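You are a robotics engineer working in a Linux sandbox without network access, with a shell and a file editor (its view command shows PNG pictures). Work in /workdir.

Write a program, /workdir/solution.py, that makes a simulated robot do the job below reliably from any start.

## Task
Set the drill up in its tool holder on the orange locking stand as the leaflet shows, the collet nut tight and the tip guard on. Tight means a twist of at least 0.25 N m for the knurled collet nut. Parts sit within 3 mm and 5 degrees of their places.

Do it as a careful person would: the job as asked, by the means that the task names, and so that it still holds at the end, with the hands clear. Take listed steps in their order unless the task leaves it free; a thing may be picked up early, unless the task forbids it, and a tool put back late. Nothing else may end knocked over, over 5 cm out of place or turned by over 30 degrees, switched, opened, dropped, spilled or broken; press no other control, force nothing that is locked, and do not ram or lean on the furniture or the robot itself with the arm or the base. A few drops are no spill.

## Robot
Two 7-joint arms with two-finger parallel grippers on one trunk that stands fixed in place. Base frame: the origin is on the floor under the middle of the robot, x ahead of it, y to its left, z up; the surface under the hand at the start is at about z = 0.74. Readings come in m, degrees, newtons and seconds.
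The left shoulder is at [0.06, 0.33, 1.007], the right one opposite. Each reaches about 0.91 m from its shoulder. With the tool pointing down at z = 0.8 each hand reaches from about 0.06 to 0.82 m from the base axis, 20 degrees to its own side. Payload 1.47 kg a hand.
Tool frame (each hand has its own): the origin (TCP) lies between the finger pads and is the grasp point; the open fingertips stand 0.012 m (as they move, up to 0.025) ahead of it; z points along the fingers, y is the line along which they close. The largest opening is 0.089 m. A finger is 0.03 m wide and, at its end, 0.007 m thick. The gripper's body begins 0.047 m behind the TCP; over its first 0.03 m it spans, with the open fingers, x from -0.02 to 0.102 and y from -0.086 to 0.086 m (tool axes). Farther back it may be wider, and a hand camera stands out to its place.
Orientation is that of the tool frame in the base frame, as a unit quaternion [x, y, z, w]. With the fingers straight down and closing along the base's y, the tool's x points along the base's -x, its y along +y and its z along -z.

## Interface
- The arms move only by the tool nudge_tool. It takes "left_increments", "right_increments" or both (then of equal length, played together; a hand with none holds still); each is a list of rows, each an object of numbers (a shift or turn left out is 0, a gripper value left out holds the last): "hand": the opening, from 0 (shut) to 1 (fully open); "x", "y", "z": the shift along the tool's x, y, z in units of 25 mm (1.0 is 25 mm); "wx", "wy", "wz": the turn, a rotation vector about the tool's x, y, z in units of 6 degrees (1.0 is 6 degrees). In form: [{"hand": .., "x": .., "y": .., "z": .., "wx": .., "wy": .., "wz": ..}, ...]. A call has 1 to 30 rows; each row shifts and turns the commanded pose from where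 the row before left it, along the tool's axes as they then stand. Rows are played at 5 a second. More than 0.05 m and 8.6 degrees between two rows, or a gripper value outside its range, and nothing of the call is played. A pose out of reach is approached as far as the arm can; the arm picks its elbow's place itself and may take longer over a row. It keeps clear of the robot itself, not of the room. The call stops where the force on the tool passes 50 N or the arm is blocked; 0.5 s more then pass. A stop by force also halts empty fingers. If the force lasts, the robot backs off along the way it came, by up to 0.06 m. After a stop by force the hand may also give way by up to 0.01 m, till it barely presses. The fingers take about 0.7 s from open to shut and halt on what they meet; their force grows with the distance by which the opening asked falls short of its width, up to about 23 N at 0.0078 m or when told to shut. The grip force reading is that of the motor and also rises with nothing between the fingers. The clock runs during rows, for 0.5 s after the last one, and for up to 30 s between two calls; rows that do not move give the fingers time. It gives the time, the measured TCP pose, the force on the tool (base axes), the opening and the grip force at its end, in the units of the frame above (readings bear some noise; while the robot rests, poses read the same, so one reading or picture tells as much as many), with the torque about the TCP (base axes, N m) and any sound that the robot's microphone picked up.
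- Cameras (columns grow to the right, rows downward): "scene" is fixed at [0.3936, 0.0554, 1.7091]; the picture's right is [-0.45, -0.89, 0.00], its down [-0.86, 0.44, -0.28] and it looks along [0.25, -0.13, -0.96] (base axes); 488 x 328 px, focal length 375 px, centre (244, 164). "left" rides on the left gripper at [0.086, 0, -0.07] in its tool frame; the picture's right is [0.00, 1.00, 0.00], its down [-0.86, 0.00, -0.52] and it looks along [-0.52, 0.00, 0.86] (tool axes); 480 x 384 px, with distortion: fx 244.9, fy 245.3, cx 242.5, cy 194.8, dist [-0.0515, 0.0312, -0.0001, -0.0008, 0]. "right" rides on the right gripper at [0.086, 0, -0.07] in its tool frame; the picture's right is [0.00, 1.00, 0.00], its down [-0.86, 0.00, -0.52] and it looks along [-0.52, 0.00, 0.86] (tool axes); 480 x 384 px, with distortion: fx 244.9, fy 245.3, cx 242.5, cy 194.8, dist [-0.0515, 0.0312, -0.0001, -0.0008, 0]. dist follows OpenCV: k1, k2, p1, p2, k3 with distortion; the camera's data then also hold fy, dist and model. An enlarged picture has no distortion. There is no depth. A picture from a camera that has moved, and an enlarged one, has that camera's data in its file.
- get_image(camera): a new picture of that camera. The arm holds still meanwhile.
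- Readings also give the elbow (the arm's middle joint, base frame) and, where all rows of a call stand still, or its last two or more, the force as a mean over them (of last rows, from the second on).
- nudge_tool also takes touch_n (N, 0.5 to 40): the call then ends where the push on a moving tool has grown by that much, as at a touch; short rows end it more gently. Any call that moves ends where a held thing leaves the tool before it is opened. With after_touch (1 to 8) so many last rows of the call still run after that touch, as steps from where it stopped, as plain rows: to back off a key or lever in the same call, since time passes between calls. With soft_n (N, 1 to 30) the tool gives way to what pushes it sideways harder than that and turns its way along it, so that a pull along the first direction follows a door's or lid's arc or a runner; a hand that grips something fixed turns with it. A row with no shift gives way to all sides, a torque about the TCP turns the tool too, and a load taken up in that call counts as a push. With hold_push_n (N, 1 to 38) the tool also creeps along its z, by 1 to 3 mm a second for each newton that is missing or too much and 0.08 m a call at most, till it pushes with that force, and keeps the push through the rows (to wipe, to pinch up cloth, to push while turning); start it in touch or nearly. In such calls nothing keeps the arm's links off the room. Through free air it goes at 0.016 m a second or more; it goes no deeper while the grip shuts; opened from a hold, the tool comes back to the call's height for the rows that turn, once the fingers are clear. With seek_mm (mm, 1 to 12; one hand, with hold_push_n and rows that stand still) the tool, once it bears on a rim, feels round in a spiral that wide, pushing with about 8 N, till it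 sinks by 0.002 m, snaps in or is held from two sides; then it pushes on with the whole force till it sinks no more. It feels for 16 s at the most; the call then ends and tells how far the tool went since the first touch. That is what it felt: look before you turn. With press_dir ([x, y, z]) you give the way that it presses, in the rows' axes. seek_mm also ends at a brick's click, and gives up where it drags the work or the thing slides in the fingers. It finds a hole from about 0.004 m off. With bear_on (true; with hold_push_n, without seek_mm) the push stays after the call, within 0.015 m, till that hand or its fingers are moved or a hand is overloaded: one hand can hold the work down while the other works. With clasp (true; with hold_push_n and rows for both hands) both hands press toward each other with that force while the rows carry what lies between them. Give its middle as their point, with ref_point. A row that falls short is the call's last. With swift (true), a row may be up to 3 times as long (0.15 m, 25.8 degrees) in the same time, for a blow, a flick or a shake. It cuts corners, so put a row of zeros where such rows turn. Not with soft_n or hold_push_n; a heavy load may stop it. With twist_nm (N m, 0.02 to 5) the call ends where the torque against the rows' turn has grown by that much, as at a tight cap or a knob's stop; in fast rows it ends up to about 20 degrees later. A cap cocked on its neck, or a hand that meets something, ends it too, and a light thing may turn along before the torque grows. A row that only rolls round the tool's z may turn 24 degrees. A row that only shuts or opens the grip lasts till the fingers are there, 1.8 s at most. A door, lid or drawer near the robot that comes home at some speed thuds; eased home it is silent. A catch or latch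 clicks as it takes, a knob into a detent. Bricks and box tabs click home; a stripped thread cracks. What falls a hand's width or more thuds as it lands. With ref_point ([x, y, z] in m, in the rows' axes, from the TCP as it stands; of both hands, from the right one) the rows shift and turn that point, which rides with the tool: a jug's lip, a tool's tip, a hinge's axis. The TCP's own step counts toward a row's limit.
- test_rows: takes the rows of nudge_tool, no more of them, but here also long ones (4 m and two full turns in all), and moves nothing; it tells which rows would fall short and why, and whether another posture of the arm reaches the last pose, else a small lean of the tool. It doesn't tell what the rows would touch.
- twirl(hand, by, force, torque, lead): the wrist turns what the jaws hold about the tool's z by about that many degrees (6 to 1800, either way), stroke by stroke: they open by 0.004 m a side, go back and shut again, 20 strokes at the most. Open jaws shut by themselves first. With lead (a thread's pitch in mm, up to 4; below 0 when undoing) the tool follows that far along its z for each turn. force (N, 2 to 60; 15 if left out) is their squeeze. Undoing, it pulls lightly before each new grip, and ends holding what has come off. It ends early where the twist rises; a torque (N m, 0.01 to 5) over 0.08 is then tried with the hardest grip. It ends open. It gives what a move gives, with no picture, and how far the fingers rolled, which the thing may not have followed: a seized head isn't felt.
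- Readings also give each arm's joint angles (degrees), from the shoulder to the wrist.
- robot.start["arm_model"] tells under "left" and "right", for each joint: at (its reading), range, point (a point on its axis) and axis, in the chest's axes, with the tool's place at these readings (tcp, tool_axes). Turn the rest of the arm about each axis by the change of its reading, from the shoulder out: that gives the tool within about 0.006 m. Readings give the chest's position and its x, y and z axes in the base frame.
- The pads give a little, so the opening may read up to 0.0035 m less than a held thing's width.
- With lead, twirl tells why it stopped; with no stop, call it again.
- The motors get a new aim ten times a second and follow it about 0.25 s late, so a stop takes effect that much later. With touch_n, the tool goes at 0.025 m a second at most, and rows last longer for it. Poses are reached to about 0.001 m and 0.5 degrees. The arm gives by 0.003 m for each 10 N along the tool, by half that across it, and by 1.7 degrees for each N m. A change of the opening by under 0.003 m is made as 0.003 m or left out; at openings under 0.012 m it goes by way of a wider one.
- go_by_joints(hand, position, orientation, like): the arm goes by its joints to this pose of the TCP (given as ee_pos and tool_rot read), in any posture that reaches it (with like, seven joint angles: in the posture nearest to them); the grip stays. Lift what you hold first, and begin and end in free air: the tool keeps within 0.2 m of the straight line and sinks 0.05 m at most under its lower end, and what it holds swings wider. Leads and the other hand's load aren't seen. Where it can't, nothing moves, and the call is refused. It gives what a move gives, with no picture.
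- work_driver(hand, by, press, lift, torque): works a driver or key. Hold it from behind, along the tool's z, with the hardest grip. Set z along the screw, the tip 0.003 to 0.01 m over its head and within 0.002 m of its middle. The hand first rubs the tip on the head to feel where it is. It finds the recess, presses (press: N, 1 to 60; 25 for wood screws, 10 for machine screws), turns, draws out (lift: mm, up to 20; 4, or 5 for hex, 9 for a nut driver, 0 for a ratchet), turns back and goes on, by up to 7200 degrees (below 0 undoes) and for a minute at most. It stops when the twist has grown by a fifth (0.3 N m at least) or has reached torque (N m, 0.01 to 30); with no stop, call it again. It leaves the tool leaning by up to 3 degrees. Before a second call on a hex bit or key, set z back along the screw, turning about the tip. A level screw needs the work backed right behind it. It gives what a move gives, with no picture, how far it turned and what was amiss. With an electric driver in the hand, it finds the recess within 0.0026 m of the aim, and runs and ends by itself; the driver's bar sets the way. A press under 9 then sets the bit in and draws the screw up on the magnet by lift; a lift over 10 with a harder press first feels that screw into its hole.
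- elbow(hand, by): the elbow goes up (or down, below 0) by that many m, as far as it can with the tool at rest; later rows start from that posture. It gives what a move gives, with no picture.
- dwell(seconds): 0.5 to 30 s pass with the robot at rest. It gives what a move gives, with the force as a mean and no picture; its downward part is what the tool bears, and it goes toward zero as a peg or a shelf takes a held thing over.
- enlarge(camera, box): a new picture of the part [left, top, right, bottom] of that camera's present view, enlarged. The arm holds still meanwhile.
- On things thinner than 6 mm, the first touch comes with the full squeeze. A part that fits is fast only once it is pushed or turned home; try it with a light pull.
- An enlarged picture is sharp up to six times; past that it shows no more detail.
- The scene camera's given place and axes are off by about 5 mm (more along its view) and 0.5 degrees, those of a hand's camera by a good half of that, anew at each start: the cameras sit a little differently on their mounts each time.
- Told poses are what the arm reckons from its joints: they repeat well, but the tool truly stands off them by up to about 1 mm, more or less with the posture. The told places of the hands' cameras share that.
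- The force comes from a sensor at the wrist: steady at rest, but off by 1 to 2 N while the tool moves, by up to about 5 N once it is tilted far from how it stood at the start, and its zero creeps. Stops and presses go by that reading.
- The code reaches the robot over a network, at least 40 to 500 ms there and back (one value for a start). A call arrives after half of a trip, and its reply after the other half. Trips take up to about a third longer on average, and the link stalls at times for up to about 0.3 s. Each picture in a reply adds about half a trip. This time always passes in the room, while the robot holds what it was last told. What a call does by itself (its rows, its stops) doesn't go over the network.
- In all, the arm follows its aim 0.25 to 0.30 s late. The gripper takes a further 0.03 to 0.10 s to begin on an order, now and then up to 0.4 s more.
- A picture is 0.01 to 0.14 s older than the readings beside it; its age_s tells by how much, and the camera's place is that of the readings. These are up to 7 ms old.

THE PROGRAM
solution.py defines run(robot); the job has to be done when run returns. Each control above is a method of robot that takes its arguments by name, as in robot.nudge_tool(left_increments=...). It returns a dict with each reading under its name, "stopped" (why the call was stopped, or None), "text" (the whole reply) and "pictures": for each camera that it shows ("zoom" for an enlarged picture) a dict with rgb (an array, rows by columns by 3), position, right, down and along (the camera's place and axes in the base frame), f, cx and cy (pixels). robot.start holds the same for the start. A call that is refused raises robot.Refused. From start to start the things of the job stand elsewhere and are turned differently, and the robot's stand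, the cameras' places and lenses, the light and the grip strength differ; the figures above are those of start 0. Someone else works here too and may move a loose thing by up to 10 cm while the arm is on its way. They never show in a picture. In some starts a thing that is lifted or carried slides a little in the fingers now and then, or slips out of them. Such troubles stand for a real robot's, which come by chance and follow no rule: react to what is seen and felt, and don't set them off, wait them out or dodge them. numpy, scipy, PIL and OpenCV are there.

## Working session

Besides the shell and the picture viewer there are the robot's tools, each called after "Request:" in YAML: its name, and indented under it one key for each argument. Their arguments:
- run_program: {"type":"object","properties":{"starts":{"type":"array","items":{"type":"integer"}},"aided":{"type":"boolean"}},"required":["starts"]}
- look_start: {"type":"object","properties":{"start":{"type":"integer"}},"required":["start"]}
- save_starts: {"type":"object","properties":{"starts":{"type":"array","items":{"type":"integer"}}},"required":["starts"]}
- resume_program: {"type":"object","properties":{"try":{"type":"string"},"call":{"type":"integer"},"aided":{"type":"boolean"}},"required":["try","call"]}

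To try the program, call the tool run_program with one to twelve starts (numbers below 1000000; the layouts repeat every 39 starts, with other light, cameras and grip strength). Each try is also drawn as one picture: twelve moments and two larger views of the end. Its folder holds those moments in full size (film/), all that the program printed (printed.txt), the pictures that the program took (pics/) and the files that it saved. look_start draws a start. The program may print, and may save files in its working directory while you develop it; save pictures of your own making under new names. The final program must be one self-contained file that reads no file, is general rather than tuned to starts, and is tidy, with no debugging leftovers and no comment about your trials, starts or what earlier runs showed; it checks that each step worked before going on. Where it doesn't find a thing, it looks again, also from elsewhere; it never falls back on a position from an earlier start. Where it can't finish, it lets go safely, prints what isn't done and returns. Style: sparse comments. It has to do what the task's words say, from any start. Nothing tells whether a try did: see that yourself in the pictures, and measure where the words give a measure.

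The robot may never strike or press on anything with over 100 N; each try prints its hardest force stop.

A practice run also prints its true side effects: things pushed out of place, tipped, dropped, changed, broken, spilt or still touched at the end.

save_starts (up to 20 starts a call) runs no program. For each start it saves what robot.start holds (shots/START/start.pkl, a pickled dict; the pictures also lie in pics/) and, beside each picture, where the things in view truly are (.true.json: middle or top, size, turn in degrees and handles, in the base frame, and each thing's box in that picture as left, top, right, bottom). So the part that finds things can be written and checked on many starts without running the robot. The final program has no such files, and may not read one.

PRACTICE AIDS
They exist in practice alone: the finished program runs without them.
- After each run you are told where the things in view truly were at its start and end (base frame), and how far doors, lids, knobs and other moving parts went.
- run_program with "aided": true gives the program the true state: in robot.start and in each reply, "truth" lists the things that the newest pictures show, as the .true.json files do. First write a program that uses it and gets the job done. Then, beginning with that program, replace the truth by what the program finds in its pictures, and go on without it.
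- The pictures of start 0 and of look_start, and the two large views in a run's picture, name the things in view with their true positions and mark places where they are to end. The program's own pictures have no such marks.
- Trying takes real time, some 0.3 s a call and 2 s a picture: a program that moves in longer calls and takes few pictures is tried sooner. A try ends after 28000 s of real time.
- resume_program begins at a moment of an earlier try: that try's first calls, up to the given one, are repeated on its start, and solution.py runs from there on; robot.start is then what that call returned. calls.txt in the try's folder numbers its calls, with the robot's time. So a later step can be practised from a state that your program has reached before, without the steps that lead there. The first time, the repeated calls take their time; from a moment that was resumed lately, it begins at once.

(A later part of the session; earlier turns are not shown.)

```bash
cd /workdir && cat src/d_arm.py src/e_plan.py
```

```text
# ---------------------------------------------------------------- the arms

FULL_OPENING = 88.8
DOWNWARD = turn(X, 180)
UPPER_ARM, FOREARM, WRIST = np.array([[52.5, 0, 293], [-77.5, 0, 342.5], [-76, 0, 246.8]])
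FLANGE = np.diag([-1.0, -1, 1])


def fingertip(opening):
    """How far the fingertips stand ahead of the TCP."""
    return np.sqrt(55 ** 2 - (opening / 2 - 9) ** 2) - 30


def pad_outlines(opening):
    phi = np.radians([0, 30, 60, 90])
    corner = np.c_[11.65 + 3 * np.cos(phi), 15.75 + 3 * np.sin(phi)]
    rim = np.vstack([corner, corner[::-1] * [-1, 1], -corner, corner[::-1] * [1, -1], corner[:1]])
    return Shape(marks=[[(x, side * opening / 2, fingertip(opening) - 18.75 + z) for x, z in rim] for side in (-1, 1)])


def fingers(opening):
    y, z = opening / 2 + 0.3, fingertip(opening)
    return Shape(boxes=mirrored(((-15.5, y, z - 39), (15.5, y + 7, z), DARK),
                                ((-8.5, y, z - 46), (8.5, y + 13.5, z - 9), DARK),
                                ((-15, y, z - 60), (15, y + 17, z - 40), DARK)))


@lru_cache(maxsize=64)
def hand_spheres(opening):
    """Rows of x, y, z, radius that fill the gripper and its camera, in the tool frame."""
    y, z = opening / 2, fingertip(opening)
    corner = [0] + [np.interp(opening, (12, 46, 89), values) for values in ((53, 66, 80), (-43, -46, -60))] + [10]
    side = np.vstack([lattice(steps(-11.7, 11.7, 4), [y + 3.5], [z - 3.3, z - 7.5], [3.5]),
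                      lattice([-12, 12], [y + 3.5], steps(z - 13, z - 36, 6), [3.5]),
                      lattice([-2.5, 2.5], [y + 7], steps(z - 15, z - 39, 6), [7]),
                      lattice([-8, 0, 8], [y + 9], [z - 46], [9]),
                      np.linspace([0, y + 14, z - 48, 10], corner, 4),
                      np.linspace(corner, [0, 45, -95, 12], 5)[1:],
                      lattice([-4, 14], [8, 24, 38], [-63], [19]),
                      [(0, 24, -95, 35), (0, 14, -125, 43)]])
    return np.vstack([side, side * [1, -1, 1, 1], [(-42, 0, -95, 23), (-42, 0, -110, 23), (94, 0, -82, 25)],
                      np.linspace([40, 0, -119, 11], [80, 0, -92, 11], 5),
                      lattice([0], [0], steps(-160, -280, 30), [46])])


def about_z(radians):
    c, s, zero = np.cos(radians), np.sin(radians), np.zeros_like(radians)
    return np.stack([c, -s, zero, s, c, zero, zero, zero, zero + 1], -1).reshape(np.shape(radians) + (3, 3))


def about_y(radians):
    c, s, zero = np.cos(radians), np.sin(radians), np.zeros_like(radians)
    return np.stack([c, zero, s, zero, zero + 1, zero, -s, zero, c], -1).reshape(np.shape(radians) + (3, 3))


class Kinematics:
    def __init__(self, hand, start):
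        self.side = 1 if hand == "left" else -1
        self.shoulder = 1000 * np.array(start["chest position"]) + (60, 330 * self.side, 0)
        self.signs = np.array([-self.side, 1] * 3 + [-self.side])
        self.limits = np.array([(-175, 175), (-116, 118), (-175, 175), (35, 181), (-175, 175), (-95, 178), (-175, 175)])

    def forward(self, joints):
        """Tool poses for rows of joint angles, and spheres that fill the links."""
        q = np.radians(np.atleast_2d(joints) * self.signs).T
        upper = about_z(q[0]) @ about_y(q[1]) @ about_z(q[2])
        lower = upper @ about_y(q[3])
        last = lower @ about_z(q[4]) @ about_y(q[5])
        elbow = self.shoulder + upper @ UPPER_ARM
        wrist = elbow + lower @ FOREARM
        tools = shift(wrist + last @ WRIST)
        tools[:, :3, :3] = last @ about_z(q[6]) @ FLANGE
        links = np.concatenate([np.linspace(elbow, wrist, 8), [(self.shoulder + elbow) / 2]]).swapaxes(0, 1)
        return tools, np.concatenate([links, np.full(links.shape[:2] + (1,), 62)], -1)

    def postures(self, tool):
        """All postures that reach a tool pose, swept over the last joint, and their elbows' heights."""
        q7 = np.radians(np.arange(-168, 169, 1.5))
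        last = tool[:3, :3] @ FLANGE @ about_z(-q7)
        reach = tool[:3, 3] - last @ WRIST - self.shoulder
        a, b = np.linalg.norm(UPPER_ARM), np.linalg.norm(FOREARM)
        bend = (np.sum(reach ** 2, 1) - a * a - b * b) / (2 * a * b)
        q4 = np.arccos(bend.clip(-1, 1)) + np.arctan2(*UPPER_ARM[::2]) - np.arctan2(*FOREARM[::2])
        inner, outer = about_y(-q4) @ UPPER_ARM + FOREARM, np.einsum("nji,nj->ni", last, reach)
        valid = (abs(bend) < 1) & (abs(outer[:, 1]) < abs(inner[:, 0]))
        q7, q4, last, inner, outer = (np.concatenate([v[valid]] * 4) for v in (q7, q4, last, inner, outer))
        q5, half = np.arcsin(-outer[:, 1] / inner[:, 0]), valid.sum()
        q5[2 * half:] = np.pi - q5[2 * half:]
        q6 = np.arctan2(inner[:, 0] * np.cos(q5), inner[:, 2]) - np.arctan2(outer[:, 0], outer[:, 2])
        upper = last @ about_y(-q6) @ about_z(-q5) @ about_y(-q4)
        k = np.repeat([1, -1, 1, -1], half)
        q1, q3 = np.arctan2(k * upper[:, 1, 2], k * upper[:, 0, 2]), np.arctan2(k * upper[:, 2, 1], -k * upper[:, 2, 0])
        q = np.degrees(np.c_[q1, k * np.arccos(upper[:, 2, 2].clip(-1, 1)), q3, q4, q5, q6, q7]) * self.signs
        q = (q + 180) % 360 - 180
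        free = ((q > self.limits[:, 0] + 5) & (q < self.limits[:, 1] - 5)).all(1)
        return q[free], (upper @ UPPER_ARM)[free, 2]

    def easiest(self, tool):
        """The most relaxed posture for a tool pose and its cost."""
        q, height = self.postures(tool)
        if not len(q):
            return None, np.inf
        strain = (((q[:, 2] / 70) ** 2 + (q[:, 4] / 120) ** 2 + (q[:, 0] / 150) ** 2 + (q[:, 6] / 150) ** 2
                   + (np.maximum(0, abs(q[:, 6]) - 140) / 20) ** 2 + (np.maximum(0, 60 - q[:, 3]) / 15) ** 2)
                  + (300 - height) / 300)
        return q[np.argmin(strain)], strain.min()

    def nearest(self, tool, like, within=45):
        q, _ = self.postures(tool)
        if not len(q):
            return None
        q = q[np.argmin(np.sum((q - like) ** 2, 1))]
        return q if np.abs(q - like).max() < within else None


class Trouble(Exception):
    """A step did not go as planned."""


class Dropped(Trouble):
    pass


class Arm:
    """One arm with its gripper and camera, and what it holds."""

    def __init__(self, robot, hand, readings):
        self.robot, self.hand, self.readings = robot, hand, readings
        self.kinematics = Kinematics(hand, robot.start)
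        self.lens = carry(inverse(self.pose), 1000 * np.array(robot.start["pictures"][hand]["position"]))
        self.camera = robot.start["pictures"][hand]
        self.camera_axes = self.pose[:3, :3].T @ np.c_[self.camera["right"], self.camera["down"], self.camera["along"]]
        self.tint = None
        self.part, self.held = None, None
        self.aimed = None   # where the last move was to end, unless it was stopped

    def read(self, name):
        return np.array(self.readings[f"{self.hand}_{name}"], float)

    @property
    def pose(self):
        pose = shift(1000 * self.read("ee_pos"))
        pose[:3, :3] = Rotation.from_quat(self.read("tool_rot")).as_matrix()
        return pose

    @property
    def joints(self):
        return self.read("joint angles")

    @property
    def opening(self):
        return 1000 * float(self.read("grip_width"))

    @property
    def load(self):
        return Thing(self.part.shape, self.pose @ self.held)

    def call(self, control, **arguments):
        reply = getattr(self.robot, control)(**arguments)
        self.readings.update(reply)
        if reply["stopped"]:
            self.aimed = None
        if self.part and self.opening < self.part.width - 6:
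            part, self.part = self.part, None
            raise Dropped(f"the {part.name} left the fingers")
        return reply

    def nudge(self, rows, **options):
        return self.call("nudge_tool", **{f"{self.hand}_increments": rows}, **options)

    def grip(self, opening):
        if opening == 0 or abs(opening - self.opening) > 1:
            self.nudge([{"hand": min(1.0, opening / FULL_OPENING)}])

    def line(self, goal, pace=20, **options):
        """Moves the tool straight to a pose; tells why it stopped short, if it did."""
        on_course = self.aimed is not None and self.miss(self.aimed) < 3
        offset = inverse(halfway(self.aimed, self.pose) if on_course else self.pose) @ goal
        twist = Rotation.from_matrix(offset[:3, :3]).as_rotvec(degrees=True)
        count = min(30, 1 + int(max(np.linalg.norm(offset[:3, 3]) / pace, np.linalg.norm(twist) / 5)))
        axes = Rotation.from_rotvec(np.arange(count)[:, None] * twist / count, degrees=True)
        rows = [dict(zip(("x", "y", "z", "wx", "wy", "wz"), map(float, [*move, *(twist / count / 6)])))
                for move in axes.inv().apply(offset[:3, 3] / count / 25)]
        self.aimed = goal
        return self.nudge(rows, **options)["stopped"]

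    def miss(self, goal):
        offset = inverse(self.pose) @ goal
        return np.linalg.norm(offset[:3, 3]) + 50 * Rotation.from_matrix(offset[:3, :3]).magnitude()

    def reach(self, goal, pace=20, tolerance=4, **options):
        for _ in range(4):
            stopped = self.line(goal, pace, **options)
            if stopped:
                raise Trouble(f"the {self.hand} hand was stopped: {stopped}")
            if self.miss(goal) < tolerance:
                return
        if self.miss(goal) > max(tolerance, 2.5):
            raise Trouble(f"the {self.hand} hand fell short")

    def go(self, joints):
        """Follows the straight line between two postures, in pieces so that it is kept closely."""
        pieces = 1 + int(np.max(np.abs(joints - self.joints) / [50, 50, 50, 50, 70, 70, 120]))
        postures = np.linspace(self.joints, joints, pieces + 1)[1:]
        for posture, tool in zip(postures, self.kinematics.forward(postures)[0]):
            self.aimed = None
            reply = self.call("go_by_joints", hand=self.hand, position=(tool[:3, 3] / 1000).tolist(),
                              orientation=Rotation.from_matrix(tool[:3, :3]).as_quat().tolist(), like=posture.tolist())
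            if reply["stopped"]:
                raise Trouble(f"the {self.hand} arm was stopped: {reply['stopped']}")

    def picture(self, boxes):
        self.call("dwell", seconds=0.5)
        return mosaic([self.robot.enlarge(camera=self.hand, box=[float(b) for b in box])["pictures"]["zoom"]
                       for box in boxes])

    def view(self, picture):
        camera = shift(carry(self.pose, self.lens))
        axes = np.c_[picture["right"], picture["down"], picture["along"]]
        camera[:3, :3] = Rotation.from_matrix(axes).as_matrix()
        return View(picture, camera, self.tint, [Thing(fingers(self.opening), self.pose)])

    def look_at(self, points, margin=15):
        """An enlarged view that takes in the points."""
        local = (carry(inverse(self.pose), points) - self.lens) @ self.camera_axes
        depth = np.maximum(local[:, 2:], 20)
        pixels = (self.camera["cx"], self.camera["cy"]) + self.camera["f"] * local[:, :2] / depth
        size = np.array(self.camera["rgb"].shape[1::-1], float)
        low, high = np.clip([pixels.min(0), pixels.max(0)], 0, size)
        half = size / 2 * np.clip(np.max((high - low + 2 * margin * self.camera["f"] / depth.mean()) / size), 1 / 6, 1)
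        middle = np.clip((low + high) / 2, half, size - half)
        return self.view(self.picture([[*(middle - half), *(middle + half)]]))

    def look_round(self):
        """A sharp view of all before the hand. With open fingers in it, it also calibrates the camera."""
        picture = self.picture([[80 + 155 * i, 4 + 122 * j, 245 + 155 * i, 136 + 122 * j]
                                for j in range(3) for i in range(2)])
        if self.tint is None:
            self.tint = table_tint(picture["rgb"])
            view = self.view(picture)
            view.blockers = []
            motion, matched = fit_edges([Thing(pad_outlines(self.opening), self.pose)], [view],
                                        [slide(axis) for axis in self.pose[:3, :3].T], [10, 10, 12])
            if matched > 0.4:
                self.lens = self.lens - motion[:3, 3] @ self.pose[:3, :3]
        return self.view(picture)


# ---------------------------------------------------------------- planning

BACK_OFF = 60
SPINS = turn(Z, np.arange(0, 360, 10))


@dataclass
class Grasp:
    cost: float
    tool: np.ndarray   # in the part's frame


@dataclass
class Place:
    poses: np.ndarray   # of the part, all equally good
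    rise: float         # how far above them the hand must be able to start
    fall: float = 0

    def turned(self, spin):
        return Place(self.poses @ spin, self.rise, self.fall)


@dataclass
class Station:
    """Where a hand takes or leaves a part."""
    cost: float
    tool: np.ndarray
    joints: np.ndarray
    opening: float
    fall: float = 0


@lru_cache(maxsize=None)
def grasps(part):
    """Ways of holding a part across its axis, the surest first."""
    low, high = part.band
    axis = steps(low, high, 0.5)[:, None] * Z
    leans = {sign * lean for lean in (0, 8, 16, 25, 35, 45, 60, 70, 80, 90, 105, 120, 135) for sign in (1, -1)}
    found = []
    for lean, height, (bite, aside) in itertools.product(sorted(leans), np.arange(low + 2, high + 8, 3 + high // 60),
                                                         ((8, 0), (8, 7), (4.5, 0), (14, 0))):
        if abs(lean) < 45 and bite != 8 or abs(lean) in (0, 70, 80, 90, 105) and aside:
            continue
        pads = shift(height * Z) @ turn(Y, -lean) @ DOWNWARD @ shift([np.sign(lean) * aside, 0, bite])
        x, _, z = carry(inverse(pads), axis).T
        touching = axis[(abs(x) < 13) & (z < -1) & (z > -35), 2]
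        if len(touching) < 8:
            continue
        cost = 0.35 * max(0, min(high - low - 3, 22) - np.ptp(touching)) + aside / 10 + (bite < 8) * 2
        if part.shape is HOLDER:
            cost += abs(lean - 65) / 20 + touching.min() / 3
        else:
            cost += abs(lean) / 20 + abs(touching.mean() - part.shape.middle[2]) / 15
        found.append(Grasp(cost, pads @ shift(-fingertip(part.width) * Z)))
    return sorted(found, key=lambda grasp: grasp.cost)


def room(tools, spheres, things, floor=1.5):
    """The least gap between the things and the spheres at each tool pose; -1 where they come too low."""
    centres = carry(tools, spheres[:, :3])
    gaps = np.full(centres.shape[:-2], -1.0)
    high = (centres[..., 2] - spheres[:, 3]).min(-1) > TABLE + floor
    gaps[high] = (clearance(centres[high], things) - spheres[:, 3]).min(-1)
    return gaps


def crowding(gap):
    return np.where(gap > 0.7, 40 / (1 + np.clip(gap, 0.7, 10)) ** 2 - 40 / 121, np.inf)


def body(arm, joints, opening):
    """Spheres of an arm with its hand and load, for rows of joint angles."""
    tools, links = arm.kinematics.forward(joints)
    spheres = hand_spheres(opening)
    if arm.part:
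        skin = carry(arm.held, arm.part.shape.skin(7)[0])
        spheres = np.vstack([spheres, np.c_[skin, np.ones(len(skin))]])
    radii = np.broadcast_to(spheres[:, 3:], (len(tools), len(spheres), 1))
    return np.concatenate([np.concatenate([carry(tools, spheres[:, :3]), radii], -1), links], 1)


def body_gap(spheres, things, other=None):
    """The least gap of such spheres from the things, the table and another arm's spheres."""
    gaps = np.minimum(clearance(spheres[..., :3], things, 80), spheres[..., 2] - TABLE) - spheres[..., 3]
    gaps = gaps.min(-1)
    if other is not None:
        ours, theirs = spheres[:, spheres[0, :, 3] > 8, None], other[other[:, 3] > 8]
        apart = np.linalg.norm(ours[..., :3] - theirs[:, :3], axis=-1) - ours[..., 3] - theirs[:, 3]
        gaps = np.minimum(gaps, apart.min((1, 2)) - 10)
    return gaps


def stations(arms, part, place, held, others, bound=60):
    """For each arm the best way to take or leave a part, held thus, at a place."""
    tools = place.poses @ inverse(held)
    tools = tools[(tools[:, 2, 2] < 0.05) & (carry(tools, fingertip(part.width) * Z)[:, 2] > TABLE)]
    options = []
    for fall in steps(0, place.fall, 3) if len(tools) else ():
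        raised = shift(fall * Z) @ tools
        raised = raised[crowding(room(raised, hand_spheres(part.width), others)) < bound]
        lifts = shift(np.array([0, 12, 30, 55])[:, None, None] * Z)
        shut = room(lifts @ raised, hand_spheres(part.width), others).min(0)
        retreat = shift(-np.array([0, 8, 20, 38, BACK_OFF])[:, None, None] * Z)
        for opening in (part.width + 12, part.width + 6) if len(raised) else ():
            spheres = hand_spheres(opening)
            own = clearance(carry(retreat[:, 0], spheres[:, :3]), [Thing(part.shape, held)]) - spheres[:, 3]
            gaps = np.minimum(room(raised @ retreat, spheres, others).min(0), shut)
            costs = crowding(gaps) + crowding(own.min()) + fall / 8
            options += [(cost, tool, opening, fall) for cost, tool in zip(costs, raised) if cost < bound]
    options.sort(key=lambda option: option[0])
    best = {}
    for arm in arms:
        limit, tried = bound, set()
        for cost, tool, opening, fall in options:
            if cost >= limit:
                break
            if tool[:3, :3].tobytes() in tried:
                continue
            tried.add(tool[:3, :3].tobytes())
            joints, strain = arm.kinematics.easiest(tool)
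            if cost + strain < limit and all(arm.kinematics.nearest(pose, joints) is not None
                                             for pose in (shift(place.rise * Z) @ tool, tool @ shift(-BACK_OFF * Z))):
                if body_gap(arm.kinematics.forward(joints)[1], others)[0] > 10:
                    limit, best[arm] = cost + strain, Station(cost + strain, tool, joints, opening, fall)
    return best


@dataclass
class Plan:
    cost: float
    arm: Arm
    grasp: Grasp
    pick: Station


def plan_move(arms, part, choices, thing, goal, others, banned):
    """The best way for one hand to take the part and bring it to the goal."""
    best = None
    groups = SPINS[:, None] if part.shape is HOLDER else [SPINS]
    for grasp in choices:
        held = inverse(grasp.tool)
        for spins in groups:
            bound = (best.cost if best else 60) - grasp.cost - 1
            if bound < 1:
                return best
            poses = thing.pose @ spins
            for tool in banned:
                poses = poses[angle((poses @ grasp.tool)[:, :3, 1:3].swapaxes(1, 2), tool[:3, 1:3].T).max(1) > 12]
            picks = stations(arms, part, Place(poses, 40), held, others, bound)
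            if not picks:
                continue
            bound += 1 - min(pick.cost for pick in picks.values())
            for arm, place in stations(picks, part, goal.turned(spins[0]), held, others, bound).items():
                cost = grasp.cost + picks[arm].cost + place.cost
                if best is None or cost < best.cost:
                    best = Plan(cost, arm, grasp, picks[arm])
    return best


def route(arm, goal, things, other, homes):
    """Postures that lead to the goal posture clear of everything, the shortest way first."""
    def above(joints, height):
        tool = arm.kinematics.forward(joints)[0][0]
        inward = unit((arm.kinematics.shoulder - tool[:3, 3]) * [1, 1, 0])
        ups = (arm.kinematics.nearest(shift(height * (Z + share * inward)) @ tool, joints, 60) for share in (0, 0.5, 1))
        return [up for up in ups if up is not None][:1]

    def gap(first, last):
        postures = np.linspace(first, last, 3 + int(np.abs(last - first).max() / 2))
        gaps = body_gap(body(arm, postures, arm.opening), things, other)
        return gaps.min() - min(25, gaps[0] - 1.5, gaps[-1] - 1.5)

    start, ways = arm.joints, []
    for middle in [[]] + [[home] for home in homes]:
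        for first, last in ((0, 0), (0, 90), (90, 0), (90, 90), (180, 180)):
            way = (above(start, first) if first else []) + middle + (above(goal, last) if last else []) + [goal]
            ways.append((min(map(gap, [start] + way, way)), way))
            if ways[-1][0] >= 0:
                yield way
    slack, way = max(ways, key=lambda option: option[0])
    if -12 < slack < 0:
        yield way
```

```bash
cd /workdir && cat src/f_job.py
```

```text
# ---------------------------------------------------------------- the job

ON_TABLE = shift(TABLE * Z)
FIXTURES = {"leaflet": (LEAFLET, ON_TABLE @ turn(Y, 27), range(-45, 46, 5)),
            "orange stand": (STAND, ON_TABLE, range(0, 180, 15)),
            "blue stand": (OTHER_STAND, ON_TABLE, range(0, 180, 30)),
            "drill rack": (RACK, ON_TABLE, range(0, 360, 15))}
LOOKOUTS = ((600, 190, 1220, 25), (470, 130, 1200, 20), (620, 360, 1200, 25), (400, 330, 1150, 10))


def lying(shape):
    return shift((TABLE + (21.5 if shape is HOLDER else shape.high[0])) * Z) @ turn(Y, 90) @ turn(Z, 90)


def rests(shape):
    """The ways a part can lie on the table, the usual one first, each with the turns that differ."""
    upright = (ON_TABLE, [0])
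    inverted = (shift((TABLE + shape.high[2]) * Z) @ turn(X, 180), [0])
    on_side = (lying(shape), range(0, 360, 12 if shape.radius > 40 else 24))
    return {HOLDER: [on_side], DRILL: [on_side], RING: [upright]}.get(shape, [upright, on_side, inverted])


def centred(held, grip):
    """A part's pose in the tool frame once the pads have squared it up."""
    axis = held[:3, 2]
    pivot = held[:3, 3] + axis * (axis @ (grip - held[:3, 3]))
    squared = turn_about(pivot, unit(np.cross(Y, axis)), np.degrees(np.arcsin(axis[1])))
    return shift(-pivot * Y) @ squared @ held


class Job:
    def __init__(self, robot):
        self.robot = robot
        readings = dict(robot.start)
        self.arms = [Arm(robot, hand, readings) for hand in HANDS]
        self.things = {}   # fixtures and loose parts, by name
        self.seated = {}   # height over the table of each part that is in place
        self.banned = []   # grasps that failed
        self.doubts = []   # places where a close look did not bear a find out

    # ---- what is where

    def seat(self, height):
        return self.things["orange stand"].pose @ shift(height * Z)

    def assembly(self, without=None):
        return [Thing(part.shape, self.seat(height)) for part, height in self.seated.items() if part is not without]

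    def top(self, without=None):
        return max([77] + [height + part.shape.high[2] for part, height in self.seated.items() if part is not without])

    def others(self, *names):
        return [thing for name, thing in self.things.items() if name not in names] + self.assembly()

    def loose(self):
        return [part for part in PARTS if part not in self.seated and all(arm.part is not part for arm in self.arms)]

    def find(self, name, shape, ways, views, least):
        others, best = self.others(name), (least, None)
        for rest, spins in ways:
            for view in views:
                thing, sureness = search(shape, rest, spins, view, others, self.doubts)
                if sureness > best[0]:
                    best = sureness, thing
            if best[0] > 1.3 * SURE:
                break
            best = best[0] * (1.15 if best[1] else 1), best[1]
        if best[1]:
            self.things[name] = best[1]

    def recheck(self, name, views, span=7):
        """Corrects a known thing's place from the views; forgets a loose part that is plainly gone."""
        thing, others = self.things[name], self.others(name)
        visible, view = max(((colour_match(thing, view, others)[1], view) for view in views), key=lambda v: v[0])
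        if visible > 0.15:
            found, sureness = refine(thing, view, others, span)
            if sureness > 0.8 * SURE * min(1.0, visible / 0.6) ** 0.5:
                distance = np.linalg.norm(view.eye - found.middle)
                if distance < 330 and visible > 0.4 or np.linalg.norm(found.middle - thing.middle) > distance / 80:
                    self.things[name] = found
                return True
        if visible > 0.7 and name not in FIXTURES:
            del self.things[name]
        return False

    def missing(self):
        return [name for name in [*FIXTURES, *(part.name for part in self.loose())] if name not in self.things]

    def study(self, views, least):
        for name, (shape, rest, spins) in FIXTURES.items():
            if name not in self.things:
                self.find(name, shape, [(rest, spins)], views, DOUBTFUL if shape in (LEAFLET, RACK) else least)
        for part in sorted(self.loose(), key=lambda part: -part.shape.radius):
            if part.name not in self.things and part.shape is DRILL and "drill rack" in self.things:
                self.things[part.name] = Thing(DRILL, self.things["drill rack"].pose @ shift(4 * Z))
                if not self.recheck(part.name, views):
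                    self.things.pop(part.name, None)
            if part.name not in self.things:
                self.find(part.name, part.shape, rests(part.shape), views, least)

    def lookout(self, arm, x, y, z, lean):
        tool = turn(Y, -lean) @ DOWNWARD
        return shift((x, y * arm.kinematics.side, z) - carry(tool, arm.lens)) @ tool

    def survey(self):
        """Looks the table over from above, from further places for as long as something is missing."""
        views = []
        for spot in LOOKOUTS:
            for arm in sorted(self.arms, key=lambda arm: arm.pose[1, 3] * arm.kinematics.side):
                self.travel(arm, self.lookout(arm, *spot))
                arm.grip(FULL_OPENING)
            views += [arm.look_round() for arm in self.arms]
            for name in list(self.things):
                self.recheck(name, views[-2:])
            self.study(views[-2:], SURE)
            if not self.missing():
                return
        self.study(views, DOUBTFUL)

    # ---- getting about

    def parking(self, arm):
        return shift([350, 430 * arm.kinematics.side, 1070]) @ DOWNWARD

    def travel(self, arm, tool, like=None):
        if arm.miss(tool) < 3:
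            return
        joints = arm.kinematics.easiest(tool)[0] if like is None else arm.kinematics.nearest(tool, like, 90)
        if joints is None:
            raise Trouble(f"the {arm.hand} arm cannot reach its goal")
        other = next(a for a in self.arms if a is not arm)
        homes = [arm.kinematics.easiest(pose)[0] for pose in (self.lookout(arm, *LOOKOUTS[1]), self.parking(arm))]
        for _ in range(3):
            way = next(route(arm, joints, self.others(), body(other, other.joints, other.opening)[0], homes), None)
            if way is None:
                break
            try:
                for posture in way:
                    arm.go(posture)
                return
            except self.robot.Refused:
                arm.reach(shift(30 * Z) @ arm.pose, touch_n=5)
        raise Trouble(f"the {arm.hand} arm has no free way")

    def make_way_for(self, arm):
        for other in self.arms:
            if other is not arm:
                self.travel(other, self.parking(other))

    def lift(self, arm, heights=(110, 70, 40, 20)):
        for height in heights:
            if arm.kinematics.nearest(shift(height * Z) @ arm.pose, arm.joints) is not None:
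                arm.reach(shift(height * Z) @ arm.pose, pace=12, tolerance=15)
                return

    def let_go(self, arm, opening):
        arm.part = None
        arm.grip(opening)
        arm.reach(arm.pose @ shift(-BACK_OFF * Z), pace=10, tolerance=15)

    # ---- taking a part

    def plan(self, part, goal, old=None):
        thing, others = self.things[part.name], self.others(part.name)
        if old:
            plan = plan_move([old.arm], part, [old.grasp], thing, goal, others, self.banned)
            if plan and plan.cost < old.cost + 1.5:
                return plan
        return plan_move(self.arms, part, grasps(part), thing, goal, others, self.banned)

    def look_closely(self, arm, part):
        """Measures the part and its neighbours from nearby; tells whether all was where expected."""
        thing, known = self.things[part.name], len(self.things)
        view = arm.look_at(carry(thing.pose, thing.shape.corners), margin=35)
        for name in [name for name in self.things if name not in (part.name, "leaflet")]:
            self.recheck(name, [view])
        if not self.recheck(part.name, [view], 9):
            self.things.pop(part.name, None)
            self.doubts.append(thing.middle)
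        if len(self.things) < known:
            self.survey()
            return False
        return True

    def take(self, part, goal):
        """Picks the part up in a way that lets it be put at the goal; None if there is no such way."""
        plan, seen = None, False
        for _ in range(5):
            if part.name not in self.things:
                raise Trouble(f"the {part.name} is not to be seen")
            plan = self.plan(part, goal, plan)
            if plan is None:
                return None
            arm, pick = plan.arm, plan.pick
            hover = pick.tool @ shift(-BACK_OFF * Z)
            if seen and arm.miss(hover) < 25:
                break
            self.make_way_for(arm)
            self.travel(arm, hover, pick.joints)
            arm.grip(pick.opening)
            seen = self.look_closely(arm, part)
        else:
            raise Trouble(f"the {part.name} could not be made out")
        self.banned.append(pick.tool)
        arm.grip(pick.opening)
        arm.reach(hover, tolerance=1.5)
        arm.reach(pick.tool @ shift(-20 * Z), pace=10, tolerance=1.3, touch_n=4)
        arm.reach(pick.tool, pace=5, tolerance=1.3, touch_n=4)
        arm.grip(0)
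        if not -4 < arm.opening - part.width < 2.5:
            opening = arm.opening
            self.let_go(arm, pick.opening)
            raise Trouble(f"the fingers shut to {opening:.0f} mm on the {part.name}")
        self.banned.pop()
        held = inverse(arm.pose) @ self.things.pop(part.name).pose
        arm.part, arm.held = part, centred(held, (fingertip(part.width) - 10) * Z)
        self.lift(arm)
        return arm

    # ---- putting it down

    def measure_load(self, arm, view, others):
        """Finds how the part now sits between the pads."""
        tool, load = arm.pose, arm.load
        down = unit(-Z + tool[:3, 1] * tool[2, 1])
        grip = carry(tool, (fingertip(arm.part.width) - 10) * Z)
        motions = [slide(down), slide(np.cross(down, tool[:3, 1])), swing(grip, tool[:3, 1])]
        motion, matched = fit_edges([load], [view], motions, [10, 2, 6], others, sigmas=[3, 0.3, 1])
        if matched > 0.8 * SURE:
            arm.held = inverse(tool) @ motion @ load.pose
        return matched > 0.8 * SURE

    def measure_stand(self, view, covers, without=None):
        """Centres the stand on what the view shows of it and the parts in it; gives its pose as the camera sees it."""
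        stand, top = self.things["orange stand"], self.seat(self.top(without))[:3, 3]
        others = [thing for thing in self.things.values() if thing is not stand] + covers
        motions = [slide(X), slide(Y), swing(top, Z), swing(top, X), swing(top, Y)]
        motion, matched = fit_edges([*self.assembly(without)[::-1], stand], [view], motions, [7, 7, 0, 0, 0], others,
                                    sigmas=[9, 9, 1, 0.1, 0.1])
        if matched < DOUBTFUL:
            raise Trouble("the stand is not seen from nearby")
        seen = motion @ stand.pose
        stand.pose = shift([*carry(motion, top)[:2], TABLE]) @ turn(Z, np.degrees(np.arctan2(seen[1, 0], seen[0, 0])))
        return seen

    def station(self, arm, place, others):
        station = stations([arm], arm.part, place, arm.held, others).get(arm)
        if station is None:
            raise Trouble(f"the {arm.part.name} cannot be put down the way it is held")
        return station

    def free_place(self, part, rest):
        """Poses for a part on clear spots of the table in front of the robot."""
        spots = lattice(steps(400, 520, 30), steps(-300, 300, 40), [TABLE + 10])
        gaps = clearance(spots, self.others(part.name), 140)
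        spots = spots[np.argsort(np.abs(spots[:, 1]) / 20 - gaps)[:2]] * [1, 1, 0]
        if abs(rest[2, 2]) > 0.5:
            return Place((shift(spots)[:, None] @ rest @ SPINS[::3]).reshape(-1, 4, 4), 50)
        rolls = turn(Z, [0, 180]) if part.shape is HOLDER else SPINS[::3]
        return Place((shift(spots)[:, None, None] @ SPINS[::4, None] @ rest @ rolls).reshape(-1, 4, 4), 50)

    def set_down(self, arm, place):
        part = arm.part
        station = self.station(arm, place, self.others())
        self.travel(arm, shift(place.rise * Z) @ station.tool, station.joints)
        pose = station.tool @ arm.held
        self.measure_load(arm, arm.look_at(carry(arm.load.pose, part.shape.corners)), self.others())
        tool = pose @ inverse(arm.held)
        arm.reach(shift(15 * Z) @ tool, touch_n=5)
        arm.line(shift(-5 * Z) @ tool, pace=2, touch_n=3)
        self.things[part.name] = arm.load
        self.things[part.name].pose[2, 3] = pose[2, 3]
        self.let_go(arm, station.opening)

    def goal(self, part):
        spins = turn(Z, [0, 180]) if part.shape is HOLDER else SPINS
        return Place(self.seat(part.seat) @ spins, self.top() - part.seat - part.shape.low[2] + 25, part.fall)

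    def aim(self, arm, spin):
        """Measures the held part and the stand in one view; gives the tool pose that seats the part."""
        part = arm.part
        seat = self.seat(part.seat)
        corners = np.vstack([carry(arm.load.pose, part.shape.corners), carry(seat, part.shape.corners),
                             carry(self.seat(77), lattice([-34, 34], [-34, 34], [0]))])
        view = arm.look_at(corners, margin=8)
        if not self.measure_load(arm, view, self.others()):
            raise Trouble(f"the {part.name} is not seen in the fingers")
        self.measure_stand(view, [arm.load])
        return self.seat(part.seat) @ spin @ inverse(arm.held)

    def insert(self, arm):
        part, goal = arm.part, self.goal(arm.part)
        station = self.station(arm, goal, self.others())
        spin = inverse(self.seat(part.seat)) @ shift(-station.fall * Z) @ station.tool @ arm.held
        self.travel(arm, shift((goal.rise - station.fall) * Z) @ station.tool, station.joints)
        mouth = goal.rise - 25
        for attempt in range(4):
            for height in (mouth + 20, mouth + 5, mouth + 5):
                tool = self.aim(arm, spin)
                if height < mouth + 10 and arm.miss(shift(height * Z) @ tool) < 1.3:
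                    break
                arm.reach(shift((mouth + 5) * Z) @ tool, pace=5, tolerance=0.9, touch_n=5)
            station = self.station(arm, Place((tool @ arm.held)[None], 0, part.fall), self.others())
            if self.lower(arm, tool, mouth, station.fall, attempt):
                return self.let_go(arm, station.opening)
            arm.reach(shift((mouth + 8) * Z) @ tool, pace=5)
        raise Trouble(f"the {part.name} does not go in")

    def lower(self, arm, tool, mouth, fall, attempt):
        """Lowers the held part by touch; tells whether it went all the way."""
        def left():
            return arm.pose[2, 3] - tool[2, 3] - fall

        part, end = arm.part, fall or -4
        for height in steps(mouth - 4, end, 22):
            if arm.line(shift(height * Z) @ tool, pace=2.5, touch_n=part.push):
                break
        if left() > 2.5 and part.shape is HOLDER:
            for twist in (3, -3, 6, -6):
                turned = turn_about(self.seat(0)[:3, 3], Z, twist) @ tool
                arm.reach(shift((left() + 2) * Z) @ turned, pace=2)
                arm.line(shift(end * Z) @ turned, pace=2, touch_n=part.push)
                if left() < 2.5:
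                    break
        elif left() > 2.5 and attempt:
            arm.nudge([{}], hold_push_n=part.push + 2, seek_mm=3, press_dir=(-arm.pose[2, :3]).tolist())
        return left() < 2.5

    # ---- checking and tightening

    def look_at_stand(self, arm, part):
        """A view of the stand with the part's place in it, and the stand's pose as this view has it."""
        expected = Thing(part.shape, self.seat(self.seated.get(part, part.seat)))
        corners = [carry(expected.pose, part.shape.corners), carry(self.seat(77), STAND.corners * [1, 0.6, 0])]
        view = arm.look_at(np.vstack(corners), margin=15)
        return view, self.measure_stand(view, [expected], without=part)

    def height_of(self, arm, part):
        """Looks from the side how high the part sits on the stand's axis; None if it is not seen there."""
        def effort(tool):
            joints, strain = arm.kinematics.easiest(tool)
            return np.inf if joints is None else strain + np.linalg.norm(joints - arm.joints) / 60

        above = self.seat(max(self.top(), part.seat + part.shape.high[2]) + 75)
        spots = above @ SPINS[::3, None] @ shift([(-20, -110, 0), (-20, 110, 0)]) @ DOWNWARD
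        self.travel(arm, min(spots.reshape(-1, 4, 4), key=effort))
        view, stand = self.look_at_stand(arm, part)
        others = [Thing(STAND, stand)] + self.assembly(part)
        best = DOUBTFUL, None
        for height in steps(part.seat - NUT_TRAVEL, self.top(part) - part.shape.low[2], 8):
            thing = Thing(part.shape, stand @ shift(height * Z))
            motion, edges = fit_edges([thing], [view], [slide(stand[:3, 2])], [5], others)
            sureness = sureness_of(thing.moved(motion), edges, view, others)
            if sureness > best[0]:
                best = sureness, height + motion[2, 3]
        return best[1]

    def check(self, arm, part):
        """Books the part as seated if it is seen so, or as loose if it is stuck higher up."""
        height = self.height_of(arm, part)
        if height is not None and abs(height - part.seat) < 3:
            self.seated[part] = part.seat
        elif height is not None and height > part.seat:
            self.things[part.name] = Thing(part.shape, self.seat(height))

    def install(self, part):
        arm = self.take(part, self.goal(part))
        if arm is None:
            return self.rearrange(part)
        self.insert(arm)
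        self.check(arm, part)
        if part not in self.seated:
            raise Trouble(f"the {part.name} is not in its place")

    def rearrange(self, part):
        """Moves a part that cannot go straight to its place to a clear spot, turned the right way if possible."""
        for rest in [rests(part.shape)[0][0], lying(part.shape)]:
            place = self.free_place(part, rest)
            arm = self.take(part, place)
            if arm:
                return self.set_down(arm, place)
        raise Trouble(f"the {part.name} cannot be grasped where it is")

    def tighten(self, nut):
        held = inverse(shift((5 + fingertip(nut.width)) * Z) @ DOWNWARD)
        others = [thing for thing in self.others() if thing.shape is not NUT]
        options = stations(self.arms, nut, Place(self.seat(self.seated[nut]) @ SPINS, BACK_OFF), held, others)
        if not options:
            raise Trouble("no hand can reach the nut from above")
        arm = min(options, key=lambda arm: options[arm].cost)
        tool = options[arm].tool
        self.make_way_for(arm)
        self.travel(arm, shift(BACK_OFF * Z) @ tool, options[arm].joints)
        arm.grip(nut.width + 14)
        self.look_at_stand(arm, nut)
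        tool[:2, 3] = self.seat(0)[:2, 3]
        arm.reach(shift(20 * Z) @ tool, pace=10, tolerance=1.3, touch_n=4)
        arm.reach(tool, pace=5, tolerance=1, touch_n=4)
        for _ in range(5):
            reply = arm.call("twirl", hand=arm.hand, by=1800, force=15, torque=NUT_TORQUE, lead=NUT_LEAD)
            tight = "rose to the torque" in reply["text"]
            if tight or reply["stopped"]:
                break
        self.let_go(arm, nut.width + 20)
        self.lift(arm, (30,))
        height = self.height_of(arm, nut)
        self.seated[nut] = height or self.seated[nut]
        if not tight or height is None or abs(height - nut.seat + NUT_TRAVEL) > 3:
            raise Trouble("the nut is not tight")
        self.seated[nut] = nut.seat - NUT_TRAVEL

    def recover(self):
        """Gets the hands free and clear, and looks again."""
        for arm in self.arms:
            if arm.part:
                self.lift(arm)
                self.set_down(arm, self.free_place(arm.part, rests(arm.part.shape)[0][0]))
            elif body_gap(body(arm, arm.joints, arm.opening), self.others())[0] < 25:
                arm.reach(arm.pose @ shift(-40 * Z), pace=10, tolerance=15)
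        part = next(iter(self.loose()), None)
        if part and part.name not in self.things and "orange stand" in self.things:
            arm = min(self.arms, key=lambda arm: np.linalg.norm(arm.pose[:3, 3] - self.seat(200)[:3, 3]))
            self.make_way_for(arm)
            self.check(arm, part)
        if self.missing():
            self.survey()

    def persist(self, step, done):
        troubled = False
        for _ in range(5):
            try:
                if troubled:
                    troubled = False
                    self.recover()
                if not done():
                    step()
                if done():
                    return True
            except (Trouble, self.robot.Refused) as trouble:
                print(f"{trouble}; trying again")
                troubled = True
        return False

    def work(self):
        """Does the steps in the leaflet's order; gives those that are not done."""
        tasks = [("find the stand", self.survey, lambda: "orange stand" in self.things)]
        for part in PARTS:
            tasks.append((f"fit the {part.name}", lambda p=part: self.install(p), lambda p=part: p in self.seated))
            if part.shape is NUT:
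                tasks.append(("tighten the nut", lambda p=part: self.tighten(p),
                              lambda p=part: self.seated[p] == p.seat - NUT_TRAVEL))
        for index, (_, step, done) in enumerate(tasks):
            self.banned, self.doubts = [], []
            if not self.persist(step, done):
                return [name for name, _, _ in tasks[index:]]
        return []

    def finish(self):
        for arm in self.arms:
            try:
                if arm.part:
                    self.recover()
                self.travel(arm, self.parking(arm))
            except (Trouble, self.robot.Refused) as trouble:
                print(trouble)


def run(robot):
    job = Job(robot)
    undone = job.work()
    job.finish()
    print("Not done: " + ", ".join(undone) if undone else "The drill is set up.")
```

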